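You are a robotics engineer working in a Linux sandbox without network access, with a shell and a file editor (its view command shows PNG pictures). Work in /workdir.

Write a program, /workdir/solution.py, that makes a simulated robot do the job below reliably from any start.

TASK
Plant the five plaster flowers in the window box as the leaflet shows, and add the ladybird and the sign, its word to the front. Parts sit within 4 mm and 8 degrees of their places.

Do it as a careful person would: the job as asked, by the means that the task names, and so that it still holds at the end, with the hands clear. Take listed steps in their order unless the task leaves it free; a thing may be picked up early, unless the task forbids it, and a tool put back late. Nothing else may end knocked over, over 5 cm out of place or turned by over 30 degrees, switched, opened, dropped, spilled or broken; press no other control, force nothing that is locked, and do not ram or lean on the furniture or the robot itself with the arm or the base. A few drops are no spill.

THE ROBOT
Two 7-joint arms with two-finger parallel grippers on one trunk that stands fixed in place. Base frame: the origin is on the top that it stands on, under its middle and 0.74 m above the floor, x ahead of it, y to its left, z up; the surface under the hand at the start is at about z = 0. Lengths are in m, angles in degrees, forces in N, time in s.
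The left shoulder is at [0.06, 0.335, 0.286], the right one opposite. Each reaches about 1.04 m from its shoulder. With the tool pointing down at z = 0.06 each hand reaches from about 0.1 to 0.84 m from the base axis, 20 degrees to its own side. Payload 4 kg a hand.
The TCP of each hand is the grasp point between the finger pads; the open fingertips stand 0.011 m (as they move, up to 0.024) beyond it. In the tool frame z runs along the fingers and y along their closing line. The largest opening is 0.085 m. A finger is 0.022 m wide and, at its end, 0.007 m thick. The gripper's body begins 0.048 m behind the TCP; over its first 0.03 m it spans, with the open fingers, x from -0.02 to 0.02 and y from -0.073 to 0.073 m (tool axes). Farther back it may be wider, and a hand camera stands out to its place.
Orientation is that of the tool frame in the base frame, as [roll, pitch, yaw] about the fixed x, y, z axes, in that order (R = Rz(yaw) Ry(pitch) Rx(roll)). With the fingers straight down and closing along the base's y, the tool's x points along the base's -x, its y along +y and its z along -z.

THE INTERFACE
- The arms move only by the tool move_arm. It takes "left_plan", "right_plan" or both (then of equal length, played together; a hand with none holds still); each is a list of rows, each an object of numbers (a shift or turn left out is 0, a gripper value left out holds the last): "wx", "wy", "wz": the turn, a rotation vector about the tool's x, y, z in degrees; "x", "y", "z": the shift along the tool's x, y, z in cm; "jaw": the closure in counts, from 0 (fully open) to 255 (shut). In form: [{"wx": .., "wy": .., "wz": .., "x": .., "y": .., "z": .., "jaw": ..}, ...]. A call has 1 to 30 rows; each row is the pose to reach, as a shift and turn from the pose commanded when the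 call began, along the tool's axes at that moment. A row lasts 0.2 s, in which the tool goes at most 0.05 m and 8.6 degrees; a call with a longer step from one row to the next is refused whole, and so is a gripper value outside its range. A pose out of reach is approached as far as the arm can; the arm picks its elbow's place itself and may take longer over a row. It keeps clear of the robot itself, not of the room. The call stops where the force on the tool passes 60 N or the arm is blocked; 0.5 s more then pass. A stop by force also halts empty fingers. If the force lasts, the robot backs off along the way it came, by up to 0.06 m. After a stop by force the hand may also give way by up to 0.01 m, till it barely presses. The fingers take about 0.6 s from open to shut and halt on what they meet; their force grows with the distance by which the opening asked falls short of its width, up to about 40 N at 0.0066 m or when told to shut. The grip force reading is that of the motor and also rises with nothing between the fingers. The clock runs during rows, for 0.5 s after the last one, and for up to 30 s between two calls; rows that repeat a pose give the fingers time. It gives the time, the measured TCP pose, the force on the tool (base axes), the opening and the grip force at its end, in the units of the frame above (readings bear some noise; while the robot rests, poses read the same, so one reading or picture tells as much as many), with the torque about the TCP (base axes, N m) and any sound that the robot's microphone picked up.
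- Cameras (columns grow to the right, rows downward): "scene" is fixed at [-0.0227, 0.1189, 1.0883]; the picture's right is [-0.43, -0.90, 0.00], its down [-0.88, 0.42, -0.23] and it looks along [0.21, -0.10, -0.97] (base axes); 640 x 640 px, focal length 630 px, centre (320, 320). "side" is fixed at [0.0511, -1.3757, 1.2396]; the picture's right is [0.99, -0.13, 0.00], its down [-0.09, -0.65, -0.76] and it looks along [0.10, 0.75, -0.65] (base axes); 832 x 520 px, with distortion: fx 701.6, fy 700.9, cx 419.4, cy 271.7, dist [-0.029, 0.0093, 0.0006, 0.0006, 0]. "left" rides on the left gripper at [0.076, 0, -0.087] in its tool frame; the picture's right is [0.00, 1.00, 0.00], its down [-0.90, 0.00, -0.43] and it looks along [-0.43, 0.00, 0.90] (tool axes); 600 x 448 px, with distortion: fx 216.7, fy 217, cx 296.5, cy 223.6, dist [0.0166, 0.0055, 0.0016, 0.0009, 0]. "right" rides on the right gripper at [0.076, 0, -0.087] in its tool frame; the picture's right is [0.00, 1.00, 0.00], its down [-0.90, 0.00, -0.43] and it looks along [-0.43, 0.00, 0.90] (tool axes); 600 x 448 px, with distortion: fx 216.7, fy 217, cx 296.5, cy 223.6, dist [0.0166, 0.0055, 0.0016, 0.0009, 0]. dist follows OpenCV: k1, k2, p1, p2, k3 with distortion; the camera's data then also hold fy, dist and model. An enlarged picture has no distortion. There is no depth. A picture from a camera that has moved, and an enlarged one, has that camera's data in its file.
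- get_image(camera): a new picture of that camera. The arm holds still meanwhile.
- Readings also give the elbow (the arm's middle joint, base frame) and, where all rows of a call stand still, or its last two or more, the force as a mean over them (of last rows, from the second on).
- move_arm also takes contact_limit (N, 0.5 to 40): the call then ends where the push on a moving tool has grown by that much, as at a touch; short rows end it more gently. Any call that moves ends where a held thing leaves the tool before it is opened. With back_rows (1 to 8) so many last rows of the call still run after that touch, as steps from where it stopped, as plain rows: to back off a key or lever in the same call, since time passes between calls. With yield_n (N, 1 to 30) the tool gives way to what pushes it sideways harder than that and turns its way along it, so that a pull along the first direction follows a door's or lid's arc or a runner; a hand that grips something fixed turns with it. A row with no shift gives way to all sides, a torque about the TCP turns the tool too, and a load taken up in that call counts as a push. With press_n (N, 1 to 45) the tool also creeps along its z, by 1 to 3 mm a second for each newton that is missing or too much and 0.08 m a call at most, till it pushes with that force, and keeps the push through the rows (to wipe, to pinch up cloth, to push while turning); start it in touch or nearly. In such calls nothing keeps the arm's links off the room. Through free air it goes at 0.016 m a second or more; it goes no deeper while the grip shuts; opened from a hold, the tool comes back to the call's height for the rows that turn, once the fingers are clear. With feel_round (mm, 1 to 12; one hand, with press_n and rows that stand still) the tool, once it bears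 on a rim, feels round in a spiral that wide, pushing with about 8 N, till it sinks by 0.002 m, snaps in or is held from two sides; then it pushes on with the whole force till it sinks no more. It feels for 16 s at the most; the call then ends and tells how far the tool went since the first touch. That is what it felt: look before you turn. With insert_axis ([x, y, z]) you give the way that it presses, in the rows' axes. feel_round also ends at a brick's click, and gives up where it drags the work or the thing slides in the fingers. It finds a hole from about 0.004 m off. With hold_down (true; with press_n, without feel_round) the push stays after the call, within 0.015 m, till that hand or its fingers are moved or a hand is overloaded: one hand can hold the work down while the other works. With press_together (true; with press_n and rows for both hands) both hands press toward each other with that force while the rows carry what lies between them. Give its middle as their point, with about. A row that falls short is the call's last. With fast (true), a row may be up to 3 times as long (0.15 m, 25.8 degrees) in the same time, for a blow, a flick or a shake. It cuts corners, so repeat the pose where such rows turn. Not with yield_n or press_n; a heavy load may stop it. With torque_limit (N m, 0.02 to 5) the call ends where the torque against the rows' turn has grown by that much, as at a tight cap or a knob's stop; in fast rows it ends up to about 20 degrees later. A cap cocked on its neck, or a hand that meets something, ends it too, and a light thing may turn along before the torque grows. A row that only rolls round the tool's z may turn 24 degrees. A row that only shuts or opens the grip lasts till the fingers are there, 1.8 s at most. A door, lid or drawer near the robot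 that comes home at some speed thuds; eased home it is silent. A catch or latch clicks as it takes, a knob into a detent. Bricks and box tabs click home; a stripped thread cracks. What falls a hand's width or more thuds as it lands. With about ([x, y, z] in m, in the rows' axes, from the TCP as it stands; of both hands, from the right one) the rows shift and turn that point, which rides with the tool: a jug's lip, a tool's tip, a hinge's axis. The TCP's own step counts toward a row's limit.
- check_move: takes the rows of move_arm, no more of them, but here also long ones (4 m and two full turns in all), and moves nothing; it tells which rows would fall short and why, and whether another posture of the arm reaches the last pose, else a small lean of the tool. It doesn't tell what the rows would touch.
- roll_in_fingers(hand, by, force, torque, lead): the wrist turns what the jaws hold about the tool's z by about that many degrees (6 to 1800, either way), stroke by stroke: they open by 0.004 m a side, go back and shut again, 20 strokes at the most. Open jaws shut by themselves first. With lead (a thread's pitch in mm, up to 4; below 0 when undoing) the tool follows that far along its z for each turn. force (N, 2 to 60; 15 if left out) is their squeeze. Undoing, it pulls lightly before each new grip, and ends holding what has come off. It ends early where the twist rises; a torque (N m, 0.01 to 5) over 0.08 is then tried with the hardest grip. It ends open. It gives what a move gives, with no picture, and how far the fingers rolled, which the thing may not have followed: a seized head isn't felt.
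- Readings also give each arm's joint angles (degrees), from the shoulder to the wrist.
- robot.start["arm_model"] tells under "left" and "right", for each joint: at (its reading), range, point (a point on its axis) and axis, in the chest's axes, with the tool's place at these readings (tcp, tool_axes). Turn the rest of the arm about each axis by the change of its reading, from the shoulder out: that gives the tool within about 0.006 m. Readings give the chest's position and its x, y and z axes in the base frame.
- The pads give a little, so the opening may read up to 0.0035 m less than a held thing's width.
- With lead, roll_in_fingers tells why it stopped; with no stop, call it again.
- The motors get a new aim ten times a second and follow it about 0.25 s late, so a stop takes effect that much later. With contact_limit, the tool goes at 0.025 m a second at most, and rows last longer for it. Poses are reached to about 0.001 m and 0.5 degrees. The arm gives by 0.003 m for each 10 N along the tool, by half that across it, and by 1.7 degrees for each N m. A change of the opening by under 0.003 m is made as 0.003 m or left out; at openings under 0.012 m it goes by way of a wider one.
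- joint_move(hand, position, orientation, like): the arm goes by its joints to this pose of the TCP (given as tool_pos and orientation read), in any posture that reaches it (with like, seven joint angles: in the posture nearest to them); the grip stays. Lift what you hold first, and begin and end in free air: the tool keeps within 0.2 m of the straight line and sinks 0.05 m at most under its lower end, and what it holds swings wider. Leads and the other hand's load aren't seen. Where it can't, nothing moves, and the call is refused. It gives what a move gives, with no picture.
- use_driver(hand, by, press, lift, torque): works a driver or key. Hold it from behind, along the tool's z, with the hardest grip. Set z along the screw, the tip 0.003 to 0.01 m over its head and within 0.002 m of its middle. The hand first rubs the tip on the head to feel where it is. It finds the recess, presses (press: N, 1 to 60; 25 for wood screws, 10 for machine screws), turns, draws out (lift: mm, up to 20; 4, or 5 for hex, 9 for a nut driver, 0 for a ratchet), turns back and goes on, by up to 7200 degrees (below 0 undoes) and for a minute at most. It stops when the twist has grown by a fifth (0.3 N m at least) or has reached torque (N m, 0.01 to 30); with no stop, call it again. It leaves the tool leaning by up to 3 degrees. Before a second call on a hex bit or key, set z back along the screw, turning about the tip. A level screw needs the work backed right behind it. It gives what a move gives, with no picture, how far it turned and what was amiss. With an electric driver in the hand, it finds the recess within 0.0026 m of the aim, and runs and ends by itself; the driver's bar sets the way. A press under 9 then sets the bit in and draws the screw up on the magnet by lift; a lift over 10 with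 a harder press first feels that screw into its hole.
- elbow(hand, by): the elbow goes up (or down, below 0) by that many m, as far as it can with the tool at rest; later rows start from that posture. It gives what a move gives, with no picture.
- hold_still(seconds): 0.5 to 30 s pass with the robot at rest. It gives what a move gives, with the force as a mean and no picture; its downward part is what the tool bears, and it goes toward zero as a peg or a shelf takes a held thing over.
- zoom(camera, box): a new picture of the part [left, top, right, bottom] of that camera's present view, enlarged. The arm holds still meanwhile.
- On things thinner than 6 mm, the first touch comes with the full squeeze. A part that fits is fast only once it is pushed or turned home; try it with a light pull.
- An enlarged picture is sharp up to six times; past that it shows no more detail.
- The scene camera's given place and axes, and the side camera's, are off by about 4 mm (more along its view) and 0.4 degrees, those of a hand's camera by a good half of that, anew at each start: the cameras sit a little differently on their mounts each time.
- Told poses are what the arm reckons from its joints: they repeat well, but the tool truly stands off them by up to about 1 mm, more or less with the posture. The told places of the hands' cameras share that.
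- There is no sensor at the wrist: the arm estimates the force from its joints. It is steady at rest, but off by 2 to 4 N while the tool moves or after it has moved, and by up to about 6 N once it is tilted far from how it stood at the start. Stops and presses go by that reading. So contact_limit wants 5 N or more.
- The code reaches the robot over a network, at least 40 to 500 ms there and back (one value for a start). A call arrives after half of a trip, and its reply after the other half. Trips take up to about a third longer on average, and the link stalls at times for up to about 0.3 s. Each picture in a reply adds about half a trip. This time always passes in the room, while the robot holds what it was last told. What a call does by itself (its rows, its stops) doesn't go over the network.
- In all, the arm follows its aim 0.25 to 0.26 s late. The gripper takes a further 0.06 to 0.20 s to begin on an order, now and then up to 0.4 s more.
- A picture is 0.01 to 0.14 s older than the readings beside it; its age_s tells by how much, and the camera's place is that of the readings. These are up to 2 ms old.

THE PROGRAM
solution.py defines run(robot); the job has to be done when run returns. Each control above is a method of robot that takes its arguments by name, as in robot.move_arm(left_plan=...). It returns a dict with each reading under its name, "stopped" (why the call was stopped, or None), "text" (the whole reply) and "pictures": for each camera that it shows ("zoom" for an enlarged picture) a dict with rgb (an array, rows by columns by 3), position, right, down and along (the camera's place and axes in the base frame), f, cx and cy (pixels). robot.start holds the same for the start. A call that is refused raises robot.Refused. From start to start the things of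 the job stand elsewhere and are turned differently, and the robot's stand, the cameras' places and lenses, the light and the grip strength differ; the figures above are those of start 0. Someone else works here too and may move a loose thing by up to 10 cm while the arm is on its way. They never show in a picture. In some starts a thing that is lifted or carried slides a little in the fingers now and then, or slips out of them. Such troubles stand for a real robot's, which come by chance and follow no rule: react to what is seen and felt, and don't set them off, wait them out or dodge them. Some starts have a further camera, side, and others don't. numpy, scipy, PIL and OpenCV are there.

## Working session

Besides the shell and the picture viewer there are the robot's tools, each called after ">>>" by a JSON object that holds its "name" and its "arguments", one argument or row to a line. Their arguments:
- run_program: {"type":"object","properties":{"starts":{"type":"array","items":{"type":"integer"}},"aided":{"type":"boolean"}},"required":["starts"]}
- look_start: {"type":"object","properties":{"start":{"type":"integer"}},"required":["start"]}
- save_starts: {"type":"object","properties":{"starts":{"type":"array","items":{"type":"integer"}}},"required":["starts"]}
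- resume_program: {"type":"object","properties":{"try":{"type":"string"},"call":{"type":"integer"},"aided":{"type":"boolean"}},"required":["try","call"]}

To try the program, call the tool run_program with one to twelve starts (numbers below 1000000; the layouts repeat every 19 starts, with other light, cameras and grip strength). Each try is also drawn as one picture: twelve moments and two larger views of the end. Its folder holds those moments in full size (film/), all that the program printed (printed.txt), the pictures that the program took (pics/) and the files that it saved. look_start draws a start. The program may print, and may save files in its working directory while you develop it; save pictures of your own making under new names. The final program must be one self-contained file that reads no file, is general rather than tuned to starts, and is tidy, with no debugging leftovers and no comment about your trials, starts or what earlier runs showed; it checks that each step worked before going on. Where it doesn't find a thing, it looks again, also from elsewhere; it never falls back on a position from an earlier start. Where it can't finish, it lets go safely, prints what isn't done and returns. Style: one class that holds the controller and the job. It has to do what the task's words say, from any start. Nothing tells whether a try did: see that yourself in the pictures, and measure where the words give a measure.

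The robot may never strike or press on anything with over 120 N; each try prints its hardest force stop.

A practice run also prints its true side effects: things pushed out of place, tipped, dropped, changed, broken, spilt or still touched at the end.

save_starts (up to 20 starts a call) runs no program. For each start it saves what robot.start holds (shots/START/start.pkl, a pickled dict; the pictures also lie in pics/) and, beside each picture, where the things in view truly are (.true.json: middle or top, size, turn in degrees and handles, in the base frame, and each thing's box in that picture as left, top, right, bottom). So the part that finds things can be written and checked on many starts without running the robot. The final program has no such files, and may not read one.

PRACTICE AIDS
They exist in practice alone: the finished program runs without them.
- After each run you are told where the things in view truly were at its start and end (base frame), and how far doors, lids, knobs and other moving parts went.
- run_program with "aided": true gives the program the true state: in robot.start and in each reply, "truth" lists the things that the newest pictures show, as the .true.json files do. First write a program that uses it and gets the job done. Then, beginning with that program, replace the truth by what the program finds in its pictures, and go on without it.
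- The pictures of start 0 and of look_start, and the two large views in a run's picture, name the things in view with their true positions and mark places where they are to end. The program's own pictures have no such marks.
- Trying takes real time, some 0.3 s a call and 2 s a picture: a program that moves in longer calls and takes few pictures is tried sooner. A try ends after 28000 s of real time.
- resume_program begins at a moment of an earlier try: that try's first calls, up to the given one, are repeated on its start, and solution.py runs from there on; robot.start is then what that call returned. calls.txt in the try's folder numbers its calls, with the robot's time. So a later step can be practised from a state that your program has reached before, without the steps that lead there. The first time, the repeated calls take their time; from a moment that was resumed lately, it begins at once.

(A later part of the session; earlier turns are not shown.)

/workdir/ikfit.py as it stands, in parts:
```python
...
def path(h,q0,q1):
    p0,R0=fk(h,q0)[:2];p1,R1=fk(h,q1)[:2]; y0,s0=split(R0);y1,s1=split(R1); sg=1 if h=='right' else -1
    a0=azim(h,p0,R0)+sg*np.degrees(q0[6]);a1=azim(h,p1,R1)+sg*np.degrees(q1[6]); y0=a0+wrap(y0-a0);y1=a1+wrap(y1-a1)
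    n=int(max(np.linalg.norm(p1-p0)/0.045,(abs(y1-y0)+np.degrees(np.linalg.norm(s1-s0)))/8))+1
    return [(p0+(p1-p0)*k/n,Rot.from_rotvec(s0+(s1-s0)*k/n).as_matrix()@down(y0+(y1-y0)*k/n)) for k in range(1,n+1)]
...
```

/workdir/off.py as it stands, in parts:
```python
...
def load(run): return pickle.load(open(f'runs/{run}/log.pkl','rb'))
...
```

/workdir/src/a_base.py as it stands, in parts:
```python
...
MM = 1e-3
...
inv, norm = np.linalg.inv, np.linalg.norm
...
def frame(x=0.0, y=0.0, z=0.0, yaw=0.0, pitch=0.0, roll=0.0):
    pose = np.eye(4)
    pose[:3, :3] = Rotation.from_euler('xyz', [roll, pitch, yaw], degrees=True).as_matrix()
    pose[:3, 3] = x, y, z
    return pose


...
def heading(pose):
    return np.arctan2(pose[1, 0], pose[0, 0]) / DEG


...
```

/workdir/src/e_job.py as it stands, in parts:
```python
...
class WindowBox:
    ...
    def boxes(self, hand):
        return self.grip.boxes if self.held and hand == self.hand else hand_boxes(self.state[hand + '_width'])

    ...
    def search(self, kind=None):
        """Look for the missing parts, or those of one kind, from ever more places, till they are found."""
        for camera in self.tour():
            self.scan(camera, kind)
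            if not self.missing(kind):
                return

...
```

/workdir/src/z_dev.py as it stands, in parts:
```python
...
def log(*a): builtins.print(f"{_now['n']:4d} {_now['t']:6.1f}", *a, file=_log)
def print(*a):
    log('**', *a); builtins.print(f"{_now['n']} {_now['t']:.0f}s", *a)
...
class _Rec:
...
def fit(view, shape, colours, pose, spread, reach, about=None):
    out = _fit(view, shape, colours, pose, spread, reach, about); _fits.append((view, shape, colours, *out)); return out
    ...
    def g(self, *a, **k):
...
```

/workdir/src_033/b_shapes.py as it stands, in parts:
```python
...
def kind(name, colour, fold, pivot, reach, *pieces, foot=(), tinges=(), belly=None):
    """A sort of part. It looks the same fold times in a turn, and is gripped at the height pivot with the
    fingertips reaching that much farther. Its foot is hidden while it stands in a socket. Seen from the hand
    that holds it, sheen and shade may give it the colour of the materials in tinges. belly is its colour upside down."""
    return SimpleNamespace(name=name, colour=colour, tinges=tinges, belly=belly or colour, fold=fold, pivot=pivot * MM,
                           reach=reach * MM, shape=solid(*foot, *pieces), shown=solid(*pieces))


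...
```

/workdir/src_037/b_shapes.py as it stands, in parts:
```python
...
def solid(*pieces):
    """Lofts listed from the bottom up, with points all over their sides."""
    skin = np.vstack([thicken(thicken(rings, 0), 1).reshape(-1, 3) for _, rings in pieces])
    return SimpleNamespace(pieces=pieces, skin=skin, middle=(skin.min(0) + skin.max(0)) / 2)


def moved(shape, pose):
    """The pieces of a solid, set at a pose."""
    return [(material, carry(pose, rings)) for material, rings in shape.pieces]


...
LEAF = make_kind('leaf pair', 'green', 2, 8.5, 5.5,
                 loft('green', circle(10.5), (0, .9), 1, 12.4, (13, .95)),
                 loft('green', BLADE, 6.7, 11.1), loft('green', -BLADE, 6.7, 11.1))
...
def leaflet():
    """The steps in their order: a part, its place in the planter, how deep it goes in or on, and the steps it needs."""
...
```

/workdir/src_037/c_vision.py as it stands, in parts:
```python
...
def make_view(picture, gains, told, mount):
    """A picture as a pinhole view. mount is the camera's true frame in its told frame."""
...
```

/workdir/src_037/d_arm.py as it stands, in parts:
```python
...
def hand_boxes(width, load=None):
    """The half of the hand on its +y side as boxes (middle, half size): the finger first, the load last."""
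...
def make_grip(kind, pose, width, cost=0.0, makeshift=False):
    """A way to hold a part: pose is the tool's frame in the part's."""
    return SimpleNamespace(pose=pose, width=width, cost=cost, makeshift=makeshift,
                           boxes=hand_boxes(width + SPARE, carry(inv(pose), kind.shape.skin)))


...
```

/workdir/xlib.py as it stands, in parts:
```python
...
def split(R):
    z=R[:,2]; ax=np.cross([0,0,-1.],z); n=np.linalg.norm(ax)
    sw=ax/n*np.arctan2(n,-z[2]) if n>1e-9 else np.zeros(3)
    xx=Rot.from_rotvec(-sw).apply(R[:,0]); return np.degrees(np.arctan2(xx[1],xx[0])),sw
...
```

```bash
cd /workdir && python - <<'E'
import re,glob
import numpy as np
rows=[]
for f in sorted(glob.glob('runs/0[23]*_start*/log.txt')):
    run=f.split('/')[1]
    if int(run[:3])<28: continue
    for l in open(f):
        m=re.search(r'place \[(\S+) (\S+) (\S+) y(\S+) .*\) \[(.*)\]',l)
        if m and float(m.group(3))>85:
            try: sh=max(map(float,m.group(5).split(',')))
            except: continue
            rows.append((sh,run,float(m.group(3))))
        elif 'place None' in l: rows.append((-1,run,0))
rows.sort()
print(len(rows)); print(rows[:30]); print(np.percentile([r[0] for r in rows],[5,10,25,50]))
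E
for s in 22 26 33; do grep -n -E "DROP turned| place " runs/038_start$s/log.txt | cut -c1-170 | tail -12; echo; done; cat src/z_dev.py | sed -n 1,105p
```

```text
289
[(-1, '037_start21', 0), (0.31, '038_start26', 93.1), (0.39, '038_start33', 93.0), (0.44, '034_start31', 118.9), (0.45, '034_start31', 118.9), (0.52, '034_start31', 118.9), (0.55, '038_start22', 145.1), (0.59, '031_start76', 144.8), (0.6, '028_start0', 144.4), (0.68, '038_start20', 144.4), (0.73, '034_start43', 144.8), (0.74, '031_start80', 145.0), (0.75, '035_start93', 144.6), (0.77, '030_start13', 144.5), (0.77, '031_start74', 144.8), (0.78, '038_start20', 144.4), (0.79, '034_start33', 92.9), (0.8, '034_start33', 92.9), (0.8, '034_start33', 92.9), (0.8, '034_start33', 92.9), (0.8, '034_start33', 92.9), (0.81, '029_start0', 93.1), (0.81, '034_start33', 92.9), (0.81, '034_start33', 92.9), (0.81, '034_start33', 92.9), (0.82, '034_start33', 92.9), (0.82, '038_start26', 118.8), (0.83, '033_start75', 118.7), (0.83, '034_start33', 92.9), (0.84, '033_start52', 93.1)]
[0.774 0.838 0.9   0.94 ]
431: 350  994.4 place [377.9 -84.2 68.4 y-30.8 lean0.1] planter [355.9 -83.8 0.0 y-90.8 lean0.0] rel (0.1 -0.2 0.1 | -0.0 0.0 -0.0) [0.88, 0.88]
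442: 358 1010.3 DROP turned leaf 25
459: 370 1033.9 place [378.3 -24.3 67.9 y-55.8 lean0.3] planter [355.9 -83.8 0.0 y-90.8 lean0.0] rel (-0.0 -0.5 -0.4 | 0.0 0.3 0.0) [0.95, 0.96]
487: 391 1078.2 place [375.9 -144.6 68.3 y-55.8 lean0.3] planter [355.9 -83.8 0.0 y-90.8 lean0.0] rel (-0.2 -1.3 -0.0 | -0.1 -0.3 0.0) [0.94, 0.94]
514: 411 1137.1 place [379.0 36.1 68.4 y-55.8 lean0.2] planter [355.9 -83.8 0.0 y-90.8 lean0.0] rel (-0.5 -0.4 0.1 | 0.2 0.1 -0.0) [1.0, 1.0]
542: 432 1181.2 place [376.0 -204.6 68.3 y-55.8 lean0.2] planter [355.9 -83.8 0.0 y-90.8 lean0.0] rel (0.4 -0.5 0.0 | 0.1 -0.1 0.0) [1.0, 1.0]
548: 434 1183.3 place [376.3 -204.6 68.3 y-55.8 lean0.2] planter [355.9 -83.8 0.0 y-90.8 lean0.0] rel (0.5 -0.2 0.0 | 0.1 -0.2 0.0) [0.94, 0.96]
605: 474 1264.6 place [378.1 36.3 93.1 y-90.8 lean0.3] planter [355.9 -83.8 0.0 y-90.8 lean0.0] rel (-0.4 -1.4 0.1 | 0.2 0.2 -0.0) [0.98, 0.97]
633: 495 1305.3 place [376.1 -204.4 93.0 y-90.8 lean0.3] planter [355.9 -83.8 0.0 y-90.8 lean0.0] rel (0.4 -0.1 0.0 | 0.2 -0.2 0.0) [0.98, 0.98]
661: 516 1346.3 place [377.8 -23.9 118.7 y-90.8 lean0.2] planter [355.9 -83.8 0.0 y-90.8 lean0.0] rel (-0.1 -0.9 -0.3 | 0.0 0.2 -0.0) [0.96, 0.96]
688: 536 1390.4 place [376.8 -144.9 119.0 y-90.8 lean0.6] planter [355.9 -83.8 0.0 y-90.8 lean0.0] rel (0.8 -0.2 -0.0 | 0.0 -0.6 0.0) [0.97, 0.96]
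715: 556 1430.9 place [377.7 -84.1 145.1 y-90.8 lean0.2] planter [355.9 -83.8 0.0 y-90.8 lean0.0] rel (-0.0 -0.2 0.1 | -0.2 -0.0 -0.0) [0.55, 0.54]

443: 345  796.5 place [289.4 49.6 67.9 y122.6 lean0.1] planter [312.1 48.7 0.0 y87.6 lean0.0] rel (0.4 0.7 -0.4 | -0.0 0.1 0.0) [0.9, 0.9]
469: 364  839.8 place [286.5 -10.3 68.1 y122.6 lean0.1] planter [312.1 48.7 0.0 y87.6 lean0.0] rel (0.6 1.0 -0.2 | -0.0 0.1 0.0) [0.91, 0.92]
495: 383  882.5 place [292.6 109.9 68.1 y122.6 lean0.1] planter [312.1 48.7 0.0 y87.6 lean0.0] rel (0.3 -0.2 -0.2 | 0.0 -0.1 0.0) [0.91, 0.9]
523: 404  925.3 place [283.3 -70.5 68.6 y122.6 lean0.3] planter [312.1 48.7 0.0 y87.6 lean0.0] rel (0.8 1.6 0.3 | -0.3 0.0 -0.0) [1.0, 1.0]
531: 408  939.7 place [284.0 -70.7 68.6 y122.6 lean0.3] planter [312.1 48.7 0.0 y87.6 lean0.0] rel (0.3 1.2 0.3 | -0.3 0.1 -0.0) [1.0, 1.0]
558: 428  976.7 place [294.6 168.5 68.4 y97.6 lean0.1] planter [312.1 48.7 0.0 y87.6 lean0.0] rel (-0.9 0.7 0.1 | 0.0 0.1 -0.0) [0.85, 0.84]
568: 435  989.5 DROP turned leaf -25
589: 451 1024.2 place [283.6 -70.4 93.3 y87.6 lean0.2] planter [312.1 48.7 0.0 y87.6 lean0.0] rel (-0.2 1.6 0.3 | -0.2 -0.0 -0.0) [0.92, 0.92]
646: 492 1092.8 place [295.5 169.0 93.1 y87.6 lean0.3] planter [312.1 48.7 0.0 y87.6 lean0.0] rel (-0.5 -0.4 0.1 | 0.1 0.3 -0.0) [0.31, 0.31]
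673: 512 1127.5 place [287.0 -10.2 118.8 y87.6 lean0.6] planter [312.1 48.7 0.0 y87.6 lean0.0] rel (0.2 0.6 -0.2 | 0.3 0.5 -0.0) [0.93, 0.93]
700: 532 1163.7 place [292.3 109.3 118.8 y87.6 lean0.2] planter [312.1 48.7 0.0 y87.6 lean0.0] rel (-0.3 0.3 -0.2 | 0.2 -0.0 0.0) [0.8, 0.82]
729: 554 1216.5 place [289.7 50.2 144.6 y87.6 lean0.3] planter [312.1 48.7 0.0 y87.6 lean0.0] rel (0.6 0.5 -0.4 | -0.1 0.3 0.0) [0.92, 0.91]

200: 168  357.6 place [322.6 33.5 16.0 y-87.0 lean0.0] planter [294.5 152.2 0.0 y-87.0 lean0.0] rel (-0.4 1.0 -0.0 | -0.0 0.0 0.1) [0.96]
228: 189  394.3 place [315.7 153.2 68.0 y-52.0 lean0.0] planter [294.5 152.2 0.0 y-87.0 lean0.0] rel (-0.3 -0.6 -0.3 | -0.0 0.0 0.0) [0.87, 0.89]
255: 209  431.9 place [312.8 212.9 68.3 y-52.0 lean0.1] planter [294.5 152.2 0.0 y-87.0 lean0.0] rel (-0.0 -0.6 0.0 | -0.0 0.1 0.0) [0.91, 0.91]
281: 228  469.6 place [318.9 92.6 68.8 y-52.0 lean0.1] planter [294.5 152.2 0.0 y-87.0 lean0.0] rel (0.3 -1.0 0.5 | -0.1 0.0 -0.0) [0.86, 0.86]
309: 249  516.7 place [309.1 272.7 68.1 y-52.0 lean0.1] planter [294.5 152.2 0.0 y-87.0 lean0.0] rel (-0.3 -1.2 -0.2 | -0.0 -0.1 0.0) [0.93, 0.93]
420: 331  688.5 place [324.9 33.9 68.3 y-27.0 lean0.1] planter [294.5 152.2 0.0 y-87.0 lean0.0] rel (1.8 1.4 -0.0 | 0.1 0.0 -0.0) [0.82, 0.86]
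431: 339  703.0 DROP turned leaf 25
450: 353  728.4 place [316.2 273.3 92.8 y-87.0 lean0.7] planter [294.5 152.2 0.0 y-87.0 lean0.0] rel (0.2 6.0 -0.2 | -0.7 -0.0 -0.0) [0.98, 0.93]
478: 374  773.6 place [325.2 33.7 93.0 y-87.0 lean0.5] planter [294.5 152.2 0.0 y-87.0 lean0.0] rel (-0.1 2.6 -0.0 | -0.4 0.3 0.0) [0.39, 0.39]
537: 415  873.1 place [318.9 213.5 119.0 y-87.0 lean0.3] planter [294.5 152.2 0.0 y-87.0 lean0.0] rel (0.0 5.6 0.0 | -0.3 0.0 -0.0) [0.96, 0.96]
564: 435  908.3 place [322.8 93.8 119.5 y-87.0 lean0.4] planter [294.5 152.2 0.0 y-87.0 lean0.0] rel (-0.2 3.2 0.5 | -0.3 0.3 0.0) [0.84, 0.87]
590: 454  957.3 place [320.8 153.5 144.7 y-87.0 lean0.2] planter [294.5 152.2 0.0 y-87.0 lean0.0] rel (0.0 4.3 -0.3 | -0.1 -0.1 -0.0) [0.91, 0.91]

import os, pickle, time, builtins, traceback
np.set_printoptions(precision=2, suppress=True, linewidth=200)
cv2.setNumThreads(1)
_log = open('log.txt', 'w', buffering=1)
_now = dict(n=0, t=0, view=None, box=None)
def log(*a): builtins.print(f"{_now['n']:4d} {_now['t']:6.1f}", *a, file=_log)
def print(*a):
    log('**', *a); builtins.print(f"{_now['n']} {_now['t']:.0f}s", *a)
def _mm(g): return '(' + ' '.join(f'{v:.1f}' for v in g[:3] * 1e3) + ' | ' + ' '.join(f'{v:.1f}' for v in g[3:] / DEG) + ')'
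def _pose(p): return 'None' if p is None else f'[{p[0,3]*1e3:.1f} {p[1,3]*1e3:.1f} {p[2,3]*1e3:.1f} y{heading(p):.1f} lean{np.degrees(np.arccos(np.clip(abs(p[2,2]),0,1))):.1f}]'
def _pack(reply):
    r = dict(reply); r['pictures'] = {k: {**p, 'rgb': cv2.imencode('.png', np.ascontiguousarray(p['rgb']), [cv2.IMWRITE_PNG_COMPRESSION, 1])[1]} for k, p in (reply.get('pictures') or {}).items()}
    return r
class _Rec:
    def __init__(s, robot):
        s.r, s.start, s.Refused = robot, robot.start, robot.Refused
        s.f = None
        if s.f: pickle.dump(('start', {}, _pack(robot.start)), s.f)
    def __getattr__(s, name):
        def call(**k):
            try: r = getattr(s.r, name)(**k)
            except s.Refused as e:
                log('REFUSED', name, e)
                if s.f: pickle.dump((name, k, str(e)), s.f)
                raise
            if s.f: pickle.dump((name, k, _pack(r)), s.f); s.f.flush()
            _now['n'] += 1; _now['t'] = r.get('time', _now['t'])
            h = k.get('hand') or ('left' if 'left_plan' in k else 'right' if 'right_plan' in k else None)
            if h:
                extra = [l.replace('the force on the tool changed by as much as was asked; the commanded pose now lies on the row\'s line, as far along as the tool got', 'TOUCH') for l in r['text'].split('\n') if l and not l.startswith(('left', 'right', 'chest', 'time'))]
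                what = 'jm' if name == 'joint_move' else 'jaw' if 'jaw' in k[h + '_plan'][0] else 'feel' if 'contact_limit' in k else 'ROUND' if 'feel_round' in k else 'mv'
                log('   ', what, h[0], np.array(r[h + '_tool_pos']) * 1e3, r[h + '_orientation'], 'q', np.int32(np.round(r[h + '_joint angles'])), 'F', r[h + '_wrist_force'], f"w {r[h + '_width']*1e3:.1f}", r[h + '_grasp_force'], *extra)
            return r
        return call
_fits = []
_fit = fit
def fit(view, shape, colours, pose, spread, reach, about=None):
    out = _fit(view, shape, colours, pose, spread, reach, about); _fits.append((view, shape, colours, *out)); return out
def _show(tag):
    os.makedirs('ov', exist_ok=True)
    for view in {id(f[0]): f[0] for f in _fits}.values():
        im = view.rgb[..., ::-1].copy(); best = {}
        for f in _fits:
            if f[0] is view and f[4] >= best.get(id(f[1]), (0,) * 5)[4] - .03: best[id(f[1])] = f
        for k, (_, shape, colours, pose, share) in enumerate(best.values()):
            for col in colours:
                for p in border(view, shape, inv(view.pose) @ pose, col)[0][::2]:
                    cv2.circle(im, tuple(np.int32(p * 16)), 12, (255, 0, 255) if col not in ('pink', 'purple', 'red') else (0, 255, 255), -1, cv2.LINE_AA, 4)
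            cv2.putText(im, f'{colours[0]} {share:.2f}', (4, 34 + 16 * k), 0, .5, (0, 255, 255), 1)
        cv2.putText(im, f"{_now['n']} {tag}", (4, 16), 0, .5, (0, 255, 255), 1)
        cv2.imwrite(f"ov/{_now['n']:04d}_{tag}.jpg", im)
def _wrap(name, after, show=None):
    f = getattr(WindowBox, name)
    def g(self, *a, **k):
        if show and name != 'measure_place': _fits.clear()
        pre = SimpleNamespace(grip=self.grip, planter=self.planter.pose, poses={id(p): p.pose for p in self.parts}, fits=len(_fits))
        try: out = f(self, *a, **k)
        except RuntimeError:
            if show: _show(show + '_fail')
            raise
        after(self, out, pre, *a, **k)
        if show and name != 'measure_load': _show(show)
        return out
    setattr(WindowBox, name, g)
def _sh(pre): return [round(float(f[4]), 2) for f in _fits[pre.fits:]][-8:]
_lt = lettering
def lettering(view, pose):
    o = _lt(view, pose); log('letters', f'{o[0]:.3f}', o[1]); return o
_wrap('measure', lambda s, o, pre, part, hand: log('measure', part.kind.name, o, _pose(part.pose), _mm(gap(pre.poses[id(part)], part.pose)), _sh(pre)), 'measure')
_wrap('measure_load', lambda s, o, pre, view: log('load', _mm(gap(inv(pre.grip.pose), inv(s.grip.pose))), 'tool axes', _mm(gap(pre.grip.pose, s.grip.pose)), _sh(pre)), 'hover')
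_ml = WindowBox.measure_load
def _measure_load(self, view):
    kind, tool = self.held.kind, self.tools[self.hand]
    log('loose', kind.name)
    pickle.dump(dict(kind=kind.name, told=view.told, pose=view.pose, focal=view.focal, centre=view.centre, tool=tool, grip=self.grip.pose, gains=self.gains[self.hand]), open(f"hover{_now['n']}.pkl", 'wb'))
    return _ml(self, view)
WindowBox.measure_load = _measure_load
_wrap('measure_place', lambda s, o, pre, view, step: log('place', _pose(o), 'planter', _pose(s.planter.pose), 'rel', None if o is None else _mm(gap(pre.planter @ step.place, o)), _sh(pre)), 'hover')
_wrap('planter_stands', lambda s, o, pre, hand: log('stands', o, _sh(pre)), 'stands')
_wrap('lower', lambda s, o, pre, route: log('LOWER', o, 'off', _mm(gap(route.place, s.tools[route.hand] @ inv(route.grip.pose))), 'early', early_release(route)))
_wrap('spot', lambda s, o, pre, thing, views: log('spot', thing.name, o, _pose(thing.pose)))
_wrap('calibrate', lambda s, o, pre, hand: log('calibrated', hand, len(o), _mm(gap(np.eye(4), s.mounts[hand])), _pose(s.planter.pose)))
_wrap('scan', lambda s, o, pre, camera, kind: log('scan', camera, [p.kind.name + _pose(p.pose) for p in s.parts if p.pose is not None and pre.poses[id(p)] is None], 'missing', [p.kind.name for p in s.missing()]), 'scan')
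_wrap('cheapest', lambda s, o, pre, plans: log('plan', f'{o[0]:.2f}', o[1] and (o[1].hand, _pose(o[1].low), f'w {o[1].grip.width*1e3:.0f} tight {o[1].crowding:.2f}')))
_to = WindowBox.take_on
def _take_on(self, step):
    if _now.get('step') is not step: log('=====', step.kind.name, f'x {step.place[0,3]*1e3:.0f} cpu {time.process_time():.0f}')
    _now['step'] = step; _to(self, step)
    if step.part: log('done', step.kind.name, _mm(gap(self.planter.pose @ step.place, step.part.pose)))
WindowBox.take_on = _take_on
def _attempt(self, name, action, *arguments):
    def act():
        try: action(*arguments)
        except (RuntimeError, self.robot.Refused): raise
        except Exception:
            print('BUG', traceback.format_exc()); raise
    return _at(self, name, act)
_at = WindowBox.attempt
WindowBox.attempt = _attempt
def run(robot):
    box = _now['box'] = WindowBox(_Rec(robot)); log('walls', box.walls)
    try: box.run()
    except Exception:
        log(traceback.format_exc()); raise
    log(f'cpu {time.process_time():.0f}')
```

```bash
cd /workdir && cat src/a_base.py | sed -n 1,106p && grep -n "def leaflet" -A28 src/b_shapes.py && ls runs/038_start20 | head -30 && ls runs/038_start20/pics | head -5; ls -d runs/*/ | wc -l; ls runs/*/hover*.pkl | cut -d/ -f2 | cut -c1-3 | sort | uniq -c
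```

```text
"""Plant the plaster window box: ladybird and sign, then stems, leaf pairs and flower heads.

The hand cameras are calibrated on the box's rings. Every part is found by its colour, located by
fitting a solid model to its outline, measured again in the fingers together with its seat, and
checked after it has been let go. Lengths are in metres, except in the models (millimetres).
"""
from itertools import product
from types import SimpleNamespace

import cv2
import numpy as np
from scipy.interpolate import CubicSpline
from scipy.ndimage import binary_erosion, gaussian_filter1d
from scipy.spatial import ConvexHull, cKDTree
from scipy.spatial.distance import cdist
from scipy.spatial.transform import Rotation

MM = 1e-3
DEG = np.pi / 180
UP = np.array([0.0, 0.0, 1.0])
HANDS = ('left', 'right')
CRUISE = 0.185    # the height at which hand and load pass over everything that is planted
SPARE = 0.014     # how much wider than a part the jaws open
BITE = 0.005      # how much narrower they are told to close; told to shut, they could crush the plaster
ENTRY = 0.005     # how far above its seat's mouth a part is lined up
ROUND = 24        # the symmetry of a part that looks the same at any turn
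TOUCHING = 50     # the cost of a pose at which hand or arm would touch something
HOPE = 20         # how many attempts a step gets
# Where to aim after so many misses, in mm along the tool's x and y.
HINTS = [(0, 0), (0, 0), (1.2, 0), (-1.2, 0), (0, 1), (0, -1)]
# Where a hand can look from: a spot and the headings of its camera's side.
LOOKOUTS = [('right', 0.3, -0.05, (0, -90, 180, 90)), ('right', 0.42, -0.3, (45, 135, -90)),
            ('left', 0.3, 0.1, (0, 90, 180, -90)), ('left', 0.36, 0.3, (0, -45, 180)),
            ('right', 0.12, -0.07, (45, 135)), ('left', 0.12, 0.07, (-45, -135)),
            ('right', 0.25, -0.52, (0, -90)), ('left', 0.28, 0.5, (0, 45))]
inv, norm = np.linalg.inv, np.linalg.norm


# ---------------------------------------------------------------- frames

def frame(x=0.0, y=0.0, z=0.0, yaw=0.0, pitch=0.0, roll=0.0):
    pose = np.eye(4)
    pose[:3, :3] = Rotation.from_euler('xyz', [roll, pitch, yaw], degrees=True).as_matrix()
    pose[:3, 3] = x, y, z
    return pose


def nudge(change):
    """The frame for a shift and a rotation vector, six numbers in all."""
    pose = np.eye(4)
    pose[:3, :3] = cv2.Rodrigues(np.array(change[3:6], float))[0]
    pose[:3, 3] = change[:3]
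    return pose


def gap(start, end):
    """The shift and rotation vector from one frame to another, in the axes of the first."""
    step = inv(start) @ end
    return np.r_[step[:3, 3], Rotation.from_matrix(step[:3, :3]).as_rotvec()]


def carry(pose, points):
    """Points given in a frame, as they lie in its parent."""
    return np.asarray(points) @ pose[:3, :3].T + pose[:3, 3]


def raised(pose, height):
    return frame(z=height) @ pose


def heading(pose):
    return np.arctan2(pose[1, 0], pose[0, 0]) / DEG


def lying(pose):
    """Whether a part at this pose is not upright."""
    return bool(pose[2, 2] < 0.9)


def close(first, second, distance, angle):
    """Whether two frames lie within a distance and an angle (degrees) of each other."""
    change = gap(first, second)
    return norm(change[:3]) < distance and norm(change[3:]) < angle * DEG


def nearest(poses, to):
    """The pose that is turned least against another."""
    return max(poses, key=lambda pose: np.trace(pose[:3, :3].T @ to[:3, :3]))


def halfway(start, end):
    return start @ nudge(gap(start, end) / 2)


def line(start, end, step):
    """Poses along the straight way from one to another, without the first."""
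    change = gap(start, end)
    count = int(max(norm(change[:3]) / step, norm(change[3:]) / (6 * DEG))) + 1
    return [start @ nudge(change * k / count) for k in range(1, count + 1)]


def wrap(angle, period=360):
    return (angle + period / 2) % period - period / 2


146:def leaflet():
147-    """The steps in their order: a part, its place in the planter, how deep it goes in or on, and the steps it needs."""
148-    def step(kind, x, y, z, depth, yaw=0, *needs):
149-        return SimpleNamespace(kind=kind, place=frame(x * MM, y * MM, z * MM, yaw), depth=depth * MM,
150-                               needs=needs, host=needs[0] if needs else None, part=None, misses=0, hope=0)
151-
152-    lengths = [88, 114, 140, 114, 88]
153-    stems = [step(kind, x, 22, 16, 24) for kind, x in zip([SHORT, MEDIUM, LONG, MEDIUM, SHORT], ROW)]
154-    leaves = [step(LEAF, ROW[k], 22, 68.3, lengths[k] - 52.3, 35, stems[k]) for k in range(5)]
155-    heads = [step(kind, ROW[k], 22, lengths[k] + 5, 11, 0, stems[k], leaves[k])
156-             for k, kind in enumerate([YELLOW, BUD, ROSE, STAR, PINK])]
157-    return [step(LADYBIRD, 87.8, -29.6, 40, 6, -4.4), step(SIGN, -60, -36, 29, 11),
158-            *[each[k] for each in (stems, leaves) for k in (2, 1, 3, 0, 4)], *[heads[k] for k in (0, 4, 1, 3, 2)]]
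159-
160-
calls.txt
film
film.png
hover101.pkl
hover120.pkl
hover140.pkl
hover159.pkl
hover179.pkl
hover199.pkl
hover220.pkl
hover262.pkl
hover282.pkl
hover399.pkl
hover420.pkl
hover440.pkl
hover500.pkl
hover521.pkl
hover542.pkl
hover548.pkl
hover58.pkl
hover78.pkl
log.txt
loose0246_1.pkl
loose0311_2.pkl
loose0324_3.pkl
loose0328_4.pkl
loose0332_5.pkl
loose0347_6.pkl
loose0351_7.pkl
loose0364_8.pkl
000_left.json
000_left.png
000_right.json
000_right.png
000_scene.json
153
     37 017
    229 020
    214 024
    203 025
     45 026
    208 027
     54 028
     51 029
     70 030
    211 031
     17 032
    219 033
    149 034
    105 035
    103 037
     71 038
```

```bash
cd /workdir && cat src/c_vision.py | sed -n 1,378p
```

```text
# ---------------------------------------------------------------- pictures

# Each material is a stretch in the plane (share of red, share of blue), from light to shade.
COLOURS = {
    'table': (.305, .345, .270, .375), 'white': (.322, .342, .345, .315),
    'soil': (.362, .300, .390, .272), 'wood': (.395, .255, .440, .210),
    'clay': (.450, .240, .540, .165), 'red': (.550, .220, .730, .110),
    'yellow': (.430, .160, .520, .070), 'ring': (.335, .272, .340, .240),
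    'green': (.268, .268, .280, .190), 'pink': (.385, .338, .430, .312),
    'purple': (.335, .410, .300, .480), 'blue': (.210, .460, .130, .550),
    'steel': (.318, .352, .290, .392)}
TABLE_TINT = np.exp([-0.27, 0.0, 0.01])


def colour_tables():
    """For each material, how surely each of 256 x 256 chromaticities belongs to it."""
    grid = (np.indices((256, 256)).reshape(2, -1).T + 0.5) / 256
    far = {}
    for name, ends in COLOURS.items():
        start, way = np.array(ends[:2]), np.subtract(ends[2:], ends[:2])
        far[name] = norm(grid - start - np.clip((grid - start) @ way / (way @ way), 0, 1)[:, None] * way, axis=1)
    return {name: np.float32(0.5 + 0.5 * np.tanh((np.min([far[o] for o in far if o != name], 0) - far[name]) / 0.016))
            for name in far}


MEMBERSHIP = colour_tables()


def white_balance(rgb):
    """Channel gains that give the table top its usual tint."""
    hue, saturation, value = cv2.split(cv2.cvtColor(rgb, cv2.COLOR_RGB2HSV))
    table = (hue > 75) & (hue < 105) & (saturation > 30) & (value > 60)
    if table.mean() < 0.03:
        return np.ones(3)
    tint = np.median(rgb[table], axis=0)
    return TABLE_TINT * tint[1] / tint


def told_frame(picture):
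    """The camera's frame as the robot tells it."""
    told = frame(*picture['position'])
    told[:3, :3] = Rotation.from_matrix(np.array([picture['right'], picture['down'], picture['along']]).T).as_matrix()
    return told


def make_view(picture, gains, told, mount):
    """A picture as a pinhole view. mount is the camera's true frame in its told frame."""
    rgb = np.ascontiguousarray(picture['rgb'], np.uint8)
    focal, centre = picture['f'], np.array([picture['cx'], picture['cy']]) - 0.5
    if picture.get('dist') is not None:
        lens = np.array([[focal, 0, centre[0]], [0, picture.get('fy', focal), centre[1]], [0, 0, 1]])
        pinhole = np.array([[focal, 0, centre[0]], [0, focal, centre[1]], [0, 0, 1]])
        rgb = cv2.undistort(rgb, lens, np.array(picture['dist'], float), None, pinhole)
    light = cv2.GaussianBlur(np.float32(rgb * gains), (0, 0), 0.7) + 4
    share = np.uint16(255.99 * light / light.sum(2, keepdims=True))
    return SimpleNamespace(rgb=rgb, code=share[..., 0] * 256 + share[..., 2], focal=focal, centre=centre,
                           size=np.array(rgb.shape[1::-1]), told=told, pose=told @ mount, sure={},
                           tool=np.eye(4), screens=np.zeros((0, 6)))


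def likeness(view, colour):
    """How surely each pixel shows that material, from 0 to 1."""
    if colour not in view.sure:
        brightness = np.float32(view.rgb[..., 1])
        if colour == 'black':
            grey = np.minimum(sum(MEMBERSHIP[material] for material in ('white', 'steel', 'soil', 'pink')), 1)
            dark = np.clip((100 - brightness) / 20, 0, 1)
            sure = cv2.morphologyEx(grey[view.code] * dark, cv2.MORPH_OPEN, np.ones((3, 3)))
        elif colour in ('white', 'table'):
            sure = MEMBERSHIP[colour][view.code] * np.clip((brightness - 40) / 20, 0, 1)
        else:
            sure = MEMBERSHIP[colour][view.code]
        view.sure[colour] = sure
    return view.sure[colour]


def pixels(view, local):
    """Where points given in the camera's own frame fall in the picture."""
    return local[..., :2] / np.maximum(local[..., 2:], 1e-3) * view.focal + view.centre


def project(view, points):
    return pixels(view, carry(inv(view.pose), points))


def sight(view, spots):
    """The directions, in the camera's frame, in which these pixels look."""
    flat = (np.asarray(spots, float) - view.centre) / view.focal
    return np.concatenate([flat, np.ones(flat.shape[:-1] + (1,))], -1)


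def on_level(view, spots, height):
    """The points at a height that show at these pixels."""
    ways = sight(view, spots) @ view.pose[:3, :3].T
    return view.pose[:3, 3] + ways * (height - view.pose[2, 3]) / ways[..., 2:]


def sample(image, spots, outside=0.0):
    spots = np.float32(spots)
    return cv2.remap(image, spots[..., 0], spots[..., 1], cv2.INTER_LINEAR, borderValue=outside)


def draw(view, shape, local, colour, corner, size, scale):
    """The visible area of one material of a solid, in a window of the picture."""
    canvas = np.zeros((int(size[1] * scale), int(size[0] * scale)), np.uint8)
    from_above = inv(local)[2, 3] > shape.middle[2]
    for material, rings in shape.pieces if from_above else shape.pieces[::-1]:
        spots = np.int32(np.round(np.clip((pixels(view, carry(local, rings)) - corner) * scale, -2e4, 2e4) * 16))
        after, value = np.roll(spots, 1, axis=1), int(material == colour)
        for ring in spots:
            cv2.fillPoly(canvas, [ring], value, shift=4)
        for side in np.stack([spots[:-1], after[:-1], after[1:], spots[1:]], 2).reshape(-1, 4, 2):
            cv2.fillConvexPoly(canvas, side, value, shift=4)
    return canvas


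def window(view, shape, local, margin):
    """The corner and size of the part of the picture that holds a solid."""
    spots = pixels(view, carry(local, shape.skin))
    low = np.clip(np.floor(spots.min(0) - margin), 0, view.size - 2).astype(int)
    return low, np.clip(np.ceil(spots.max(0) + margin), low + 2, view.size).astype(int) - low


def screened(view, points):
    """Which points, given in the camera's frame, lie behind the fingers or their load."""
    eye, boxes = inv(view.tool) @ view.pose, np.vstack([view.screens, view.screens * [1, -1, 1, 1, 1, 1]])
    ways = (points @ eye[:3, :3].T)[:, None] + 1e-9
    sides = [(boxes[:, :3] + side * boxes[:, 3:] - eye[:3, 3]) / ways for side in (-1, 1)]
    return (np.minimum(*sides).max(2) < np.minimum(np.maximum(*sides).min(2), 1)).any(1)


def border(view, shape, local, colour):
    """Points on the predicted border of a material: pixels, outward normals, places on the solid."""
    corner, size = window(view, shape, local, 4)
    scale = float(np.clip(500 / size.max(), 1, 5))
    canvas = draw(view, shape, local, colour, corner, size, scale)
    spots, normals = [np.zeros((0, 2))], [np.zeros((0, 2))]
    for contour in cv2.findContours(canvas, cv2.RETR_LIST, cv2.CHAIN_APPROX_NONE)[0]:
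        if len(contour) > 20:
            contour = contour[:, 0].astype(float)
            way = gaussian_filter1d(contour, 3, axis=0, order=1, mode='wrap')[::4]
            spots.append(gaussian_filter1d(contour, 1.5, axis=0, mode='wrap')[::4] / scale + corner)
            normals.append(way[:, ::-1] * [-1, 1] / (norm(way, axis=1, keepdims=True) + 1e-9))
    spots, normals = np.vstack(spots), np.vstack(normals)
    inside = ((spots > 4) & (spots < view.size - 5)).all(1)
    spots, normals, skin = spots[inside], normals[inside], carry(local, shape.skin)
    points = sight(view, spots) * skin[cKDTree(pixels(view, skin)).query(spots)[1], 2:]
    shown = ~screened(view, points)
    return spots[shown], normals[shown], carry(inv(local), points[shown])


def find_edges(view, colour, spots, normals, reach):
    """How far along each normal the material really ends (pixels), and whether it ends there at all."""
    steps = np.arange(-2 * int(reach) - 10, 2 * int(reach) + 11) / 2
    lines = spots[:, None] + normals[:, None] * steps[:, None]
    sure = sample(likeness(view, colour), lines)
    slope = norm(gaussian_filter1d(sample(np.float32(view.rgb), lines), 1.5, axis=1, order=1), axis=2)[:, 5:-5]
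    drop, steps = np.clip(sure[:, :-10] - sure[:, 10:], 0, 1), steps[5:-5]
    best = (slope * drop * np.exp(-(steps / (reach + 2)) ** 2)).argmax(1)
    weight = (slope * drop) ** 2 * (abs(steps - steps[best, None]) <= 2) + 1e-12
    rows = np.arange(len(spots))
    return weight @ steps / weight.sum(1), (drop[rows, best] > 0.3) & (slope[rows, best] > 1)


def refine(sights, places, spread, reach):
    """Fit numbers to the edges in pictures.

    sights lists (view, solid, material); places(numbers) gives each solid's frame in its camera;
    spread tells how far each number may lie from zero, reach how far off the edges may be at first.
    Returns the numbers and, for each sight, the share of its border that was confirmed.
    A further number takes up how much thicker or thinner the light makes everything look.
    """
    spread = np.r_[spread, 0.15 * MM]
    scaled, unit, noise = np.zeros(len(spread)), np.eye(len(spread)), 0.25 * MM
    for reach in np.geomspace(reach, 0.7 * MM, 5):
        marks = []
        for (view, shape, colour), local in zip(sights, places((scaled * spread)[:-1])):
            spots, normals, anchors = border(view, shape, local, colour)
            grain = carry(local, anchors)[:, 2] / view.focal
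            shift, found = np.zeros(0), np.zeros(0, bool)
            if len(spots):
                shift, found = find_edges(view, colour, spots, normals, max(reach / np.median(grain), 1))
            marks.append((view, anchors[found], normals[found], (spots + normals * shift[:, None])[found],
                          grain[found], len(spots)))

        def misses(values):
            return [((pixels(view, carry(local, anchors)) - edges) * normals).sum(1) * grain + values[-1] * spread[-1]
                    for (view, anchors, normals, edges, grain, _), local in zip(marks, places((values * spread)[:-1]))]

        for _ in range(3):
            miss = np.concatenate(misses(scaled))
            slopes = np.array([np.concatenate(misses(scaled + step)) - miss for step in unit * 1e-3]) / 1e-3
            weight = 1 / (1 + (miss / max(reach / 3, noise)) ** 2) ** 2 / noise ** 2
            weight *= min(1, 30 * len(sights) / max(len(miss), 1))
            scaled -= np.linalg.solve((slopes * weight) @ slopes.T + unit, (slopes * weight) @ miss + scaled)
    confirmed = [np.sum(abs(miss) < np.maximum(0.6 * MM, mark[4])) / max(mark[5], 1)
                 for miss, mark in zip(misses(scaled), marks)]
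    return (scaled * spread)[:-1], confirmed


def fit(view, shape, colours, pose, spread, reach, about=None):
    """A solid's pose from its edges, and the confirmed share of them. spread is in the axes of about."""
    about = pose if about is None else about
    seen, rest = inv(view.pose) @ about, inv(about) @ pose
    change, shares = refine([(view, shape, colour) for colour in colours],
                            lambda values: [seen @ nudge(values) @ rest] * len(colours), spread, reach)
    return about @ nudge(change) @ rest, max(shares)


def in_sight(view, shape, pose):
    """The share of a solid that lies within the picture."""
    spots = project(view, carry(pose, shape.skin))
    return ((spots > 2) & (spots < view.size - 3)).all(1).mean()


def overlap(view, shape, colours, pose, reach):
    """Slide a solid's outline over a picture by up to reach: how well it covers its colours at best, and where."""
    local, middle = inv(view.pose) @ pose, carry(pose, shape.middle)
    distance = carry(local, shape.middle)[2]
    if distance < 0.03 or in_sight(view, shape, pose) < 0.3:
        return 0.0, pose
    size = window(view, shape, local, 2)[1]
    scale = min(2, 90 / size.max())
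    halo, slack = int(0.2 * size.min() * scale) + 2, int(reach * view.focal / distance * scale)
    corner, size = window(view, shape, local, 2)
    corner, size, score = corner - halo / scale, size + 2 * halo / scale, 0
    for colour in colours:
        outline = draw(view, shape, local, colour, corner, size, scale)
        around = cv2.dilate(outline, cv2.getStructuringElement(cv2.MORPH_ELLIPSE, (2 * halo + 1,) * 2)) - outline
        area = cv2.warpAffine(likeness(view, colour), np.c_[np.eye(2) * scale, slack - corner * scale],
                              (outline.shape[1] + 2 * slack, outline.shape[0] + 2 * slack))
        inside, outside = (cv2.matchTemplate(area, np.float32(mask), cv2.TM_CCORR) for mask in (outline, around))
        score = score + inside / (outline.sum() + outside + 1) / len(colours)
    _, best, _, spot = cv2.minMaxLoc(score)
    there = on_level(view, project(view, middle) + (np.array(spot) - slack) / scale, middle[2])
    return best, frame(*(there - middle)) @ pose


def best_overlaps(view, shape, colours, poses, reach):
    """Poses, each slid to where the solid covers its colours best, the best of them first."""
    tries = [overlap(view, shape, colours, pose, reach) for pose in poses]
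    return [pose for _, pose in sorted(tries, key=lambda found: -found[0])]


def recognise(view, shape, colours, pose, yaws, reach):
    """Find a thing near a pose, turned by about one of yaws: its pose, its overlap and the confirmed share of edges."""
    span = np.ptp(shape.skin, axis=0).max()
    start = frame(*carry(pose, shape.middle))
    tries = best_overlaps(view, shape, colours, [start @ frame(yaw=yaw) @ inv(start) @ pose for yaw in yaws], reach)
    results = []
    for pose in tries[:4]:
        pose = overlap(view, shape, colours, pose, span / 8)[1]
        middle = frame(*carry(pose, shape.middle))
        pose, share = fit(view, shape, colours, pose, [0.005, 0.005, 0, 0, 0, 0.15], 2 * MM + span / 50, middle)
        results.append((pose, overlap(view, shape, colours, pose, 0)[0], share))
    return max(results, key=lambda result: result[1] + result[2] / 2)


def recognise_fallen(view, kind, point, floors, before=None):
    """Like recognise, for a part that is seen near a point and lies or leans anyhow at one of the heights in floors.

    In doubt it is taken to lie as before.
    """
    def merit(found):
        pose, cover, share = found
        as_before = before is not None and close(before, nearest(alike(kind, pose), before), 0.015, 10)
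        return cover + share / 2 + 0.06 * as_before

    def colours(pose):
        return [kind.belly if pose[2, 2] < -0.5 else kind.colour]

    def leaning(pose):
        for reach in (8 * MM, 3 * MM):
            about = frame(*carry(pose, kind.shape.middle))
            pose, share = fit(view, kind.shape, colours(pose), pose, [0.008] * 3 + [0.3] * 3, reach, about)
        return pose, overlap(view, kind.shape, colours(pose), pose, 0)[0] - 0.1, share

    results = []
    for rest in [raised(rest, floor) for rest in rests(kind) for floor in floors]:
        middle = carry(rest, kind.shape.middle)
        start = frame(*on_level(view, project(view, point), middle[2]) - middle) @ rest
        results.append(recognise(view, kind.shape, colours(rest), start,
                                 range(0, 360, 10) if lying(rest) or kind is SIGN else turns(kind), 0.02))
    starts = [pose for pose, _, _ in sorted(results, key=merit)[-4:]] + [before] * (before is not None)
    return max(results + [leaning(pose) for pose in starts], key=merit)


def in_fingers(view, kind, pose):
    """The pose of a held part that was last at this one, and the confirmed share of its edges.

    The simplest account that fits is taken: it has twisted a little, slid along the fingers, or swung as well.
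    """
    looks = np.minimum(sum(likeness(view, colour) for colour in (kind.colour, *kind.tinges)), 1)
    view = SimpleNamespace(**{**vars(view), 'screens': view.screens[:-1], 'sure': {kind.colour: looks}})
    pads = view.tool @ frame(z=carry(inv(view.tool) @ pose, [0, 0, kind.pivot])[2])

    def fitted(start, along, swing, about=pads):
        spread = [0.001 + swing / 25, 0.001, along, 0.006, 0.006 + swing, 0.06]
        return fit(view, kind.shape, [kind.colour], start, spread, 2.5 * MM, about)

    twists = {twist: fitted(pose @ frame(yaw=twist), 0.0003, 0, pose @ frame(z=kind.pivot)) for twist in (0, -8, 8)}
    best, share = twists[max(twists, key=lambda twist: twists[twist][1] - abs(twist) / 200)]
    pose = pose @ frame(yaw=heading(inv(pose) @ best) * (share > 0.6))
    slides = {slide: fitted(frame(*pads[:3, 2] * slide) @ pose, 0.004, 0) for slide in (0, -0.005, 0.005, 0.01)}
    slid = slides[max(slides, key=lambda slide: slides[slide][1] - 10 * abs(slide))]
    if slid[1] > share - 0.03 and not close(best, slid[0], 0.002, 90):
        best, share = slid
    if share < 0.55:
        swings = np.arange(-8, 9) * (2.5 if kind.fold == ROUND else 5)
        starts = [pads @ frame(pitch=swing) @ inv(pads) @ pose for swing in swings]
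        tries = best_overlaps(view, kind.shape, [kind.colour], starts, 0.012)
        swung = max((fitted(start, 0.004, 0.1) for start in tries[:3]), key=lambda found: found[1])
        if swung[1] > share + 0.15:
            best, share = swung
    return best, share


def patches(view, colour, height, least, most, grounds=('table',)):
    """Patches of a colour with an area, at that height, within bounds: their middles and the ground around them."""
    _, labels, boxes, middles = cv2.connectedComponentsWithStats(np.uint8(likeness(view, colour) > 0.5))
    found = []
    for k in np.flatnonzero(boxes[1:, 4] > 20) + 1:
        middle, right, below = on_level(view, middles[k] + [[0, 0], [1, 0], [0, 1]], height)
        area = boxes[k, 4] * norm(np.cross(right - middle, below - middle))
        if least < area < most and carry(inv(view.pose), middle)[2] > 0 and norm(middle[:2] - [0.25, 0]) < 0.75:
            inner = cv2.dilate(np.uint8(labels == k), np.ones((7, 7)))
            around = cv2.dilate(inner, np.ones((7, 7))) > inner
            found.append((middle, sum(likeness(view, ground)[around].mean() for ground in grounds)))
    return found


def lettering(view, pose):
    """The share of letters on the sign's face that is turned to the camera, and whether pose makes it the front."""
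    front = carry(inv(pose), view.pose[:3, 3])[1] < 0
    x, z = np.meshgrid(np.arange(-22, 22, 0.3), np.arange(20, 34, 0.3))
    points = carry(pose, MM * np.stack([x, np.full_like(x, -5 if front else 5), z], -1))
    face = cv2.GaussianBlur(sample(np.float32(view.rgb[..., 1]), project(view, points)), (0, 0), 1)
    return (face < 0.88 * cv2.morphologyEx(face, cv2.MORPH_CLOSE, np.ones((1, 13)))).mean(), front


def faces_away(view, pose):
    """Whether the sign's word is on the other face than this pose has it."""
    letters, front = lettering(view, pose)
    return (letters > 0.08) != front


# Points all through the space above the table.
GRID = np.stack(np.meshgrid(np.arange(-0.12, 0.84, 0.008), np.arange(-0.72, 0.76, 0.008),
                            np.arange(0, 0.27, 0.015), indexing='ij'), -1)


def seen_through(views):
    """Which points of GRID are known to be empty, because a camera sees the table through them."""
    empty = np.zeros(GRID.shape[:3], bool)
    for view in views:
        table = cv2.medianBlur(np.float32(likeness(view, 'table') > 0.7), 5)
        spots = np.clip(project(view, GRID), -9, 9999).reshape(len(GRID), -1, 2)
        empty |= sample(table, spots).reshape(empty.shape) > 0.9
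    return empty


def table_ends(views):
    """The x and the y at which the table top ends, at the walls behind and on the left."""
    top = cv2.morphologyEx(np.uint8(seen_through(views)[..., 0]), cv2.MORPH_OPEN, np.ones((5, 5)))
    return GRID[top.sum(1) > 25][-1, 0, 0, 0], GRID[0, top.sum(0) > 25][-1, 0, 1]


def other_things(views, known):
    """Points on whatever else stands on the table. It is taken to be low in front and to lean back like the leaflet."""
    filled = ~seen_through(views)
    ground = filled[..., 0] & (cKDTree(known[:, :2]).query(GRID[:, :, 0, :2])[0] > 0.016)
    ground = cv2.morphologyEx(np.uint8(ground), cv2.MORPH_OPEN, np.ones((3, 3))) > 0
    x = GRID[:, :, 0, 0]
    behind = x - np.maximum.accumulate(np.where(ground, x[0], x))
    filled &= ground[..., None] & (GRID[..., 2] < 0.05 + 2.5 * behind[..., None])
    return GRID[filled & ~binary_erosion(filled, border_value=1)]
```

```bash
cd /workdir && cat > k1.py <<'E'
import re,glob,pickle,sys,json,os
from multiprocessing import Pool
src=''.join(open(f).read() for f in sorted(glob.glob('src/[a-e]_*.py')))
exec(src)
cv2.setNumThreads(1)
from PIL import Image
steps=leaflet()
heads={s.kind.name:s for s in steps[12:]}
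def cases():
    for f in sorted(glob.glob('runs/03[1-8]_start*/log.txt')):
        d=os.path.dirname(f)
        for l in open(f):
            m=re.search(r'^\s*(\d+) .* place \[(\S+) (\S+) (\S+) y(\S+) .*\) \[(.*)\]',l)
            if m and float(m.group(4))>85 and os.path.exists(f'{d}/hover{m.group(1)}.pkl'):
                yield d,int(m.group(1)),[float(m.group(k)) for k in (2,3,4,5)]
def one(c):
    d,n,(x,y,z,yaw)=c
    h=pickle.load(open(f'{d}/hover{n}.pkl','rb'))
    if h['kind'] not in heads: return None
    step=heads[h['kind']]
    p=glob.glob(f'{d}/pics/{n:03d}_zoom.png')
    if not p: return None
    j=json.load(open(p[0][:-4]+'.json'))
    rgb=np.array(Image.open(p[0]).convert('RGB'))
    view=make_view(dict(rgb=rgb,f=h['focal'],cx=h['centre'][0]+.5,cy=h['centre'][1]+.5),h['gains'],h['told'],inv(h['told'])@h['pose'])
    view.tool=h['tool']; g=make_grip(step.kind,h['grip'],0.03)
    view.screens=np.vstack([hand_boxes(0.03)[:5],g.boxes[-1]])
    stem=frame(x*MM,y*MM,z*MM,yaw)@inv(step.place)@step.host.place
    leaf=stem@inv(step.host.place)@step.needs[1].place
    shape=solid(*step.host.kind.shown.pieces,*moved(LEAF.shape,inv(stem)@leaf))
    out=[]
    for t in (0,-14,14,-28,28):
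        pose,share=fit(view,shape,['green'],stem@frame(yaw=t),[0.002,0.002,0,0.012,0.012,0.04],3*MM)
        out.append((round(float(share),2),round(float(heading(inv(stem)@pose)),1)))
    return d[5:],n,h['kind'],out
if __name__=='__main__':
    with Pool(2) as P: R=[r for r in P.map(one,list(cases())) if r]
    pickle.dump(R,open('k1.pkl','wb'))
    print(len(R))
    for r in sorted(R,key=lambda r:-abs(max(r[3],key=lambda o:o[0])[1]))[:22]: print(r)
E
time python k1.py
```

```text
29
('037_start47', 456, 'blue star', [(0.02, -0.2), (0.01, -14.0), (0.05, 13.9), (0.11, -29.3), (0.08, 28.0)])
('033_start75', 308, 'pink daisy', [(0.03, 0.1), (0.04, -13.9), (0.03, 14.3), (0.08, -29.2), (0.04, 28.6)])
('035_start93', 285, 'yellow daisy', [(0.04, -0.3), (0.05, -17.3), (0.04, 13.7), (0.05, -26.9), (0.08, 28.6)])
('033_start90', 319, 'yellow daisy', [(0.0, 0.0), (0.0, -14.0), (0.0, 14.0), (0.01, -28.4), (0.0, 28.0)])
('033_start83', 328, 'pink daisy', [(0.04, -0.2), (0.08, -19.7), (0.04, 13.7), (0.1, -27.4), (0.07, 27.5)])
('031_start70', 308, 'pink daisy', [(0.04, 0.5), (0.09, -13.8), (0.02, 13.8), (0.14, -27.1), (0.03, 27.8)])
('033_start84', 346, 'purple bud', [(0.04, 0.1), (0.11, -12.4), (0.1, 18.5), (0.12, -23.3), (0.13, 26.4)])
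('033_start81', 331, 'yellow daisy', [(0.11, -0.2), (0.17, -17.4), (0.11, 13.3), (0.15, -24.6), (0.09, 26.5)])
('033_start89', 331, 'pink daisy', [(0.04, -5.6), (0.07, -15.4), (0.04, 13.6), (0.06, -28.9), (0.06, 27.2)])
('033_start82', 318, 'pink daisy', [(0.07, -1.9), (0.11, -15.3), (0.07, 13.9), (0.08, -25.9), (0.06, 27.5)])
('031_start76', 308, 'pink daisy', [(0.08, -4.0), (0.16, -14.1), (0.05, 14.6), (0.12, -26.3), (0.04, 28.3)])
('037_start1001', 285, 'yellow daisy', [(0.14, 0.0), (0.15, -13.6), (0.18, 14.1), (0.18, -27.3), (0.17, 27.8)])
('033_start89', 309, 'yellow daisy', [(0.09, 0.2), (0.13, -14.2), (0.14, 13.7), (0.12, -34.6), (0.13, 27.9)])
('037_start43', 533, 'red rose', [(0.12, 4.1), (0.04, -8.7), (0.14, 12.4), (0.14, -29.7), (0.03, 28.2)])
('033_start82', 340, 'purple bud', [(0.04, 1.5), (0.05, -14.1), (0.11, 11.7), (0.03, -28.3), (0.08, 29.7)])
('034_start47', 589, 'blue star', [(0.95, 5.6), (0.39, -13.7), (0.98, 6.0), (0.36, -27.4), (0.39, 28.1)])
('033_start84', 302, 'yellow daisy', [(0.25, -2.4), (0.17, -14.3), (0.1, 14.5), (0.08, -25.2), (0.07, 28.8)])
('038_start20', 440, 'pink daisy', [(0.16, -2.3), (0.11, -13.1), (0.01, 14.0), (0.08, -26.2), (0.0, 28.0)])
('031_start79', 310, 'yellow daisy', [(0.12, -0.8), (0.11, -18.6), (0.09, 14.0), (0.11, -26.1), (0.05, 28.5)])
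('033_start84', 324, 'pink daisy', [(0.11, 0.4), (0.08, -15.0), (0.08, 13.9), (0.11, -28.2), (0.07, 28.1)])
('034_start33', 671, 'pink daisy', [(0.15, -0.4), (0.14, -14.2), (0.15, 14.0), (0.12, -27.6), (0.13, 28.3)])
('031_start75', 503, 'blue star', [(0.0, -0.0), (0.0, -14.0), (0.0, 14.0), (0.0, -28.0), (0.0, 28.0)])
real	0m5.:00s
user	0m6.497s
sys	0m0.284s
```

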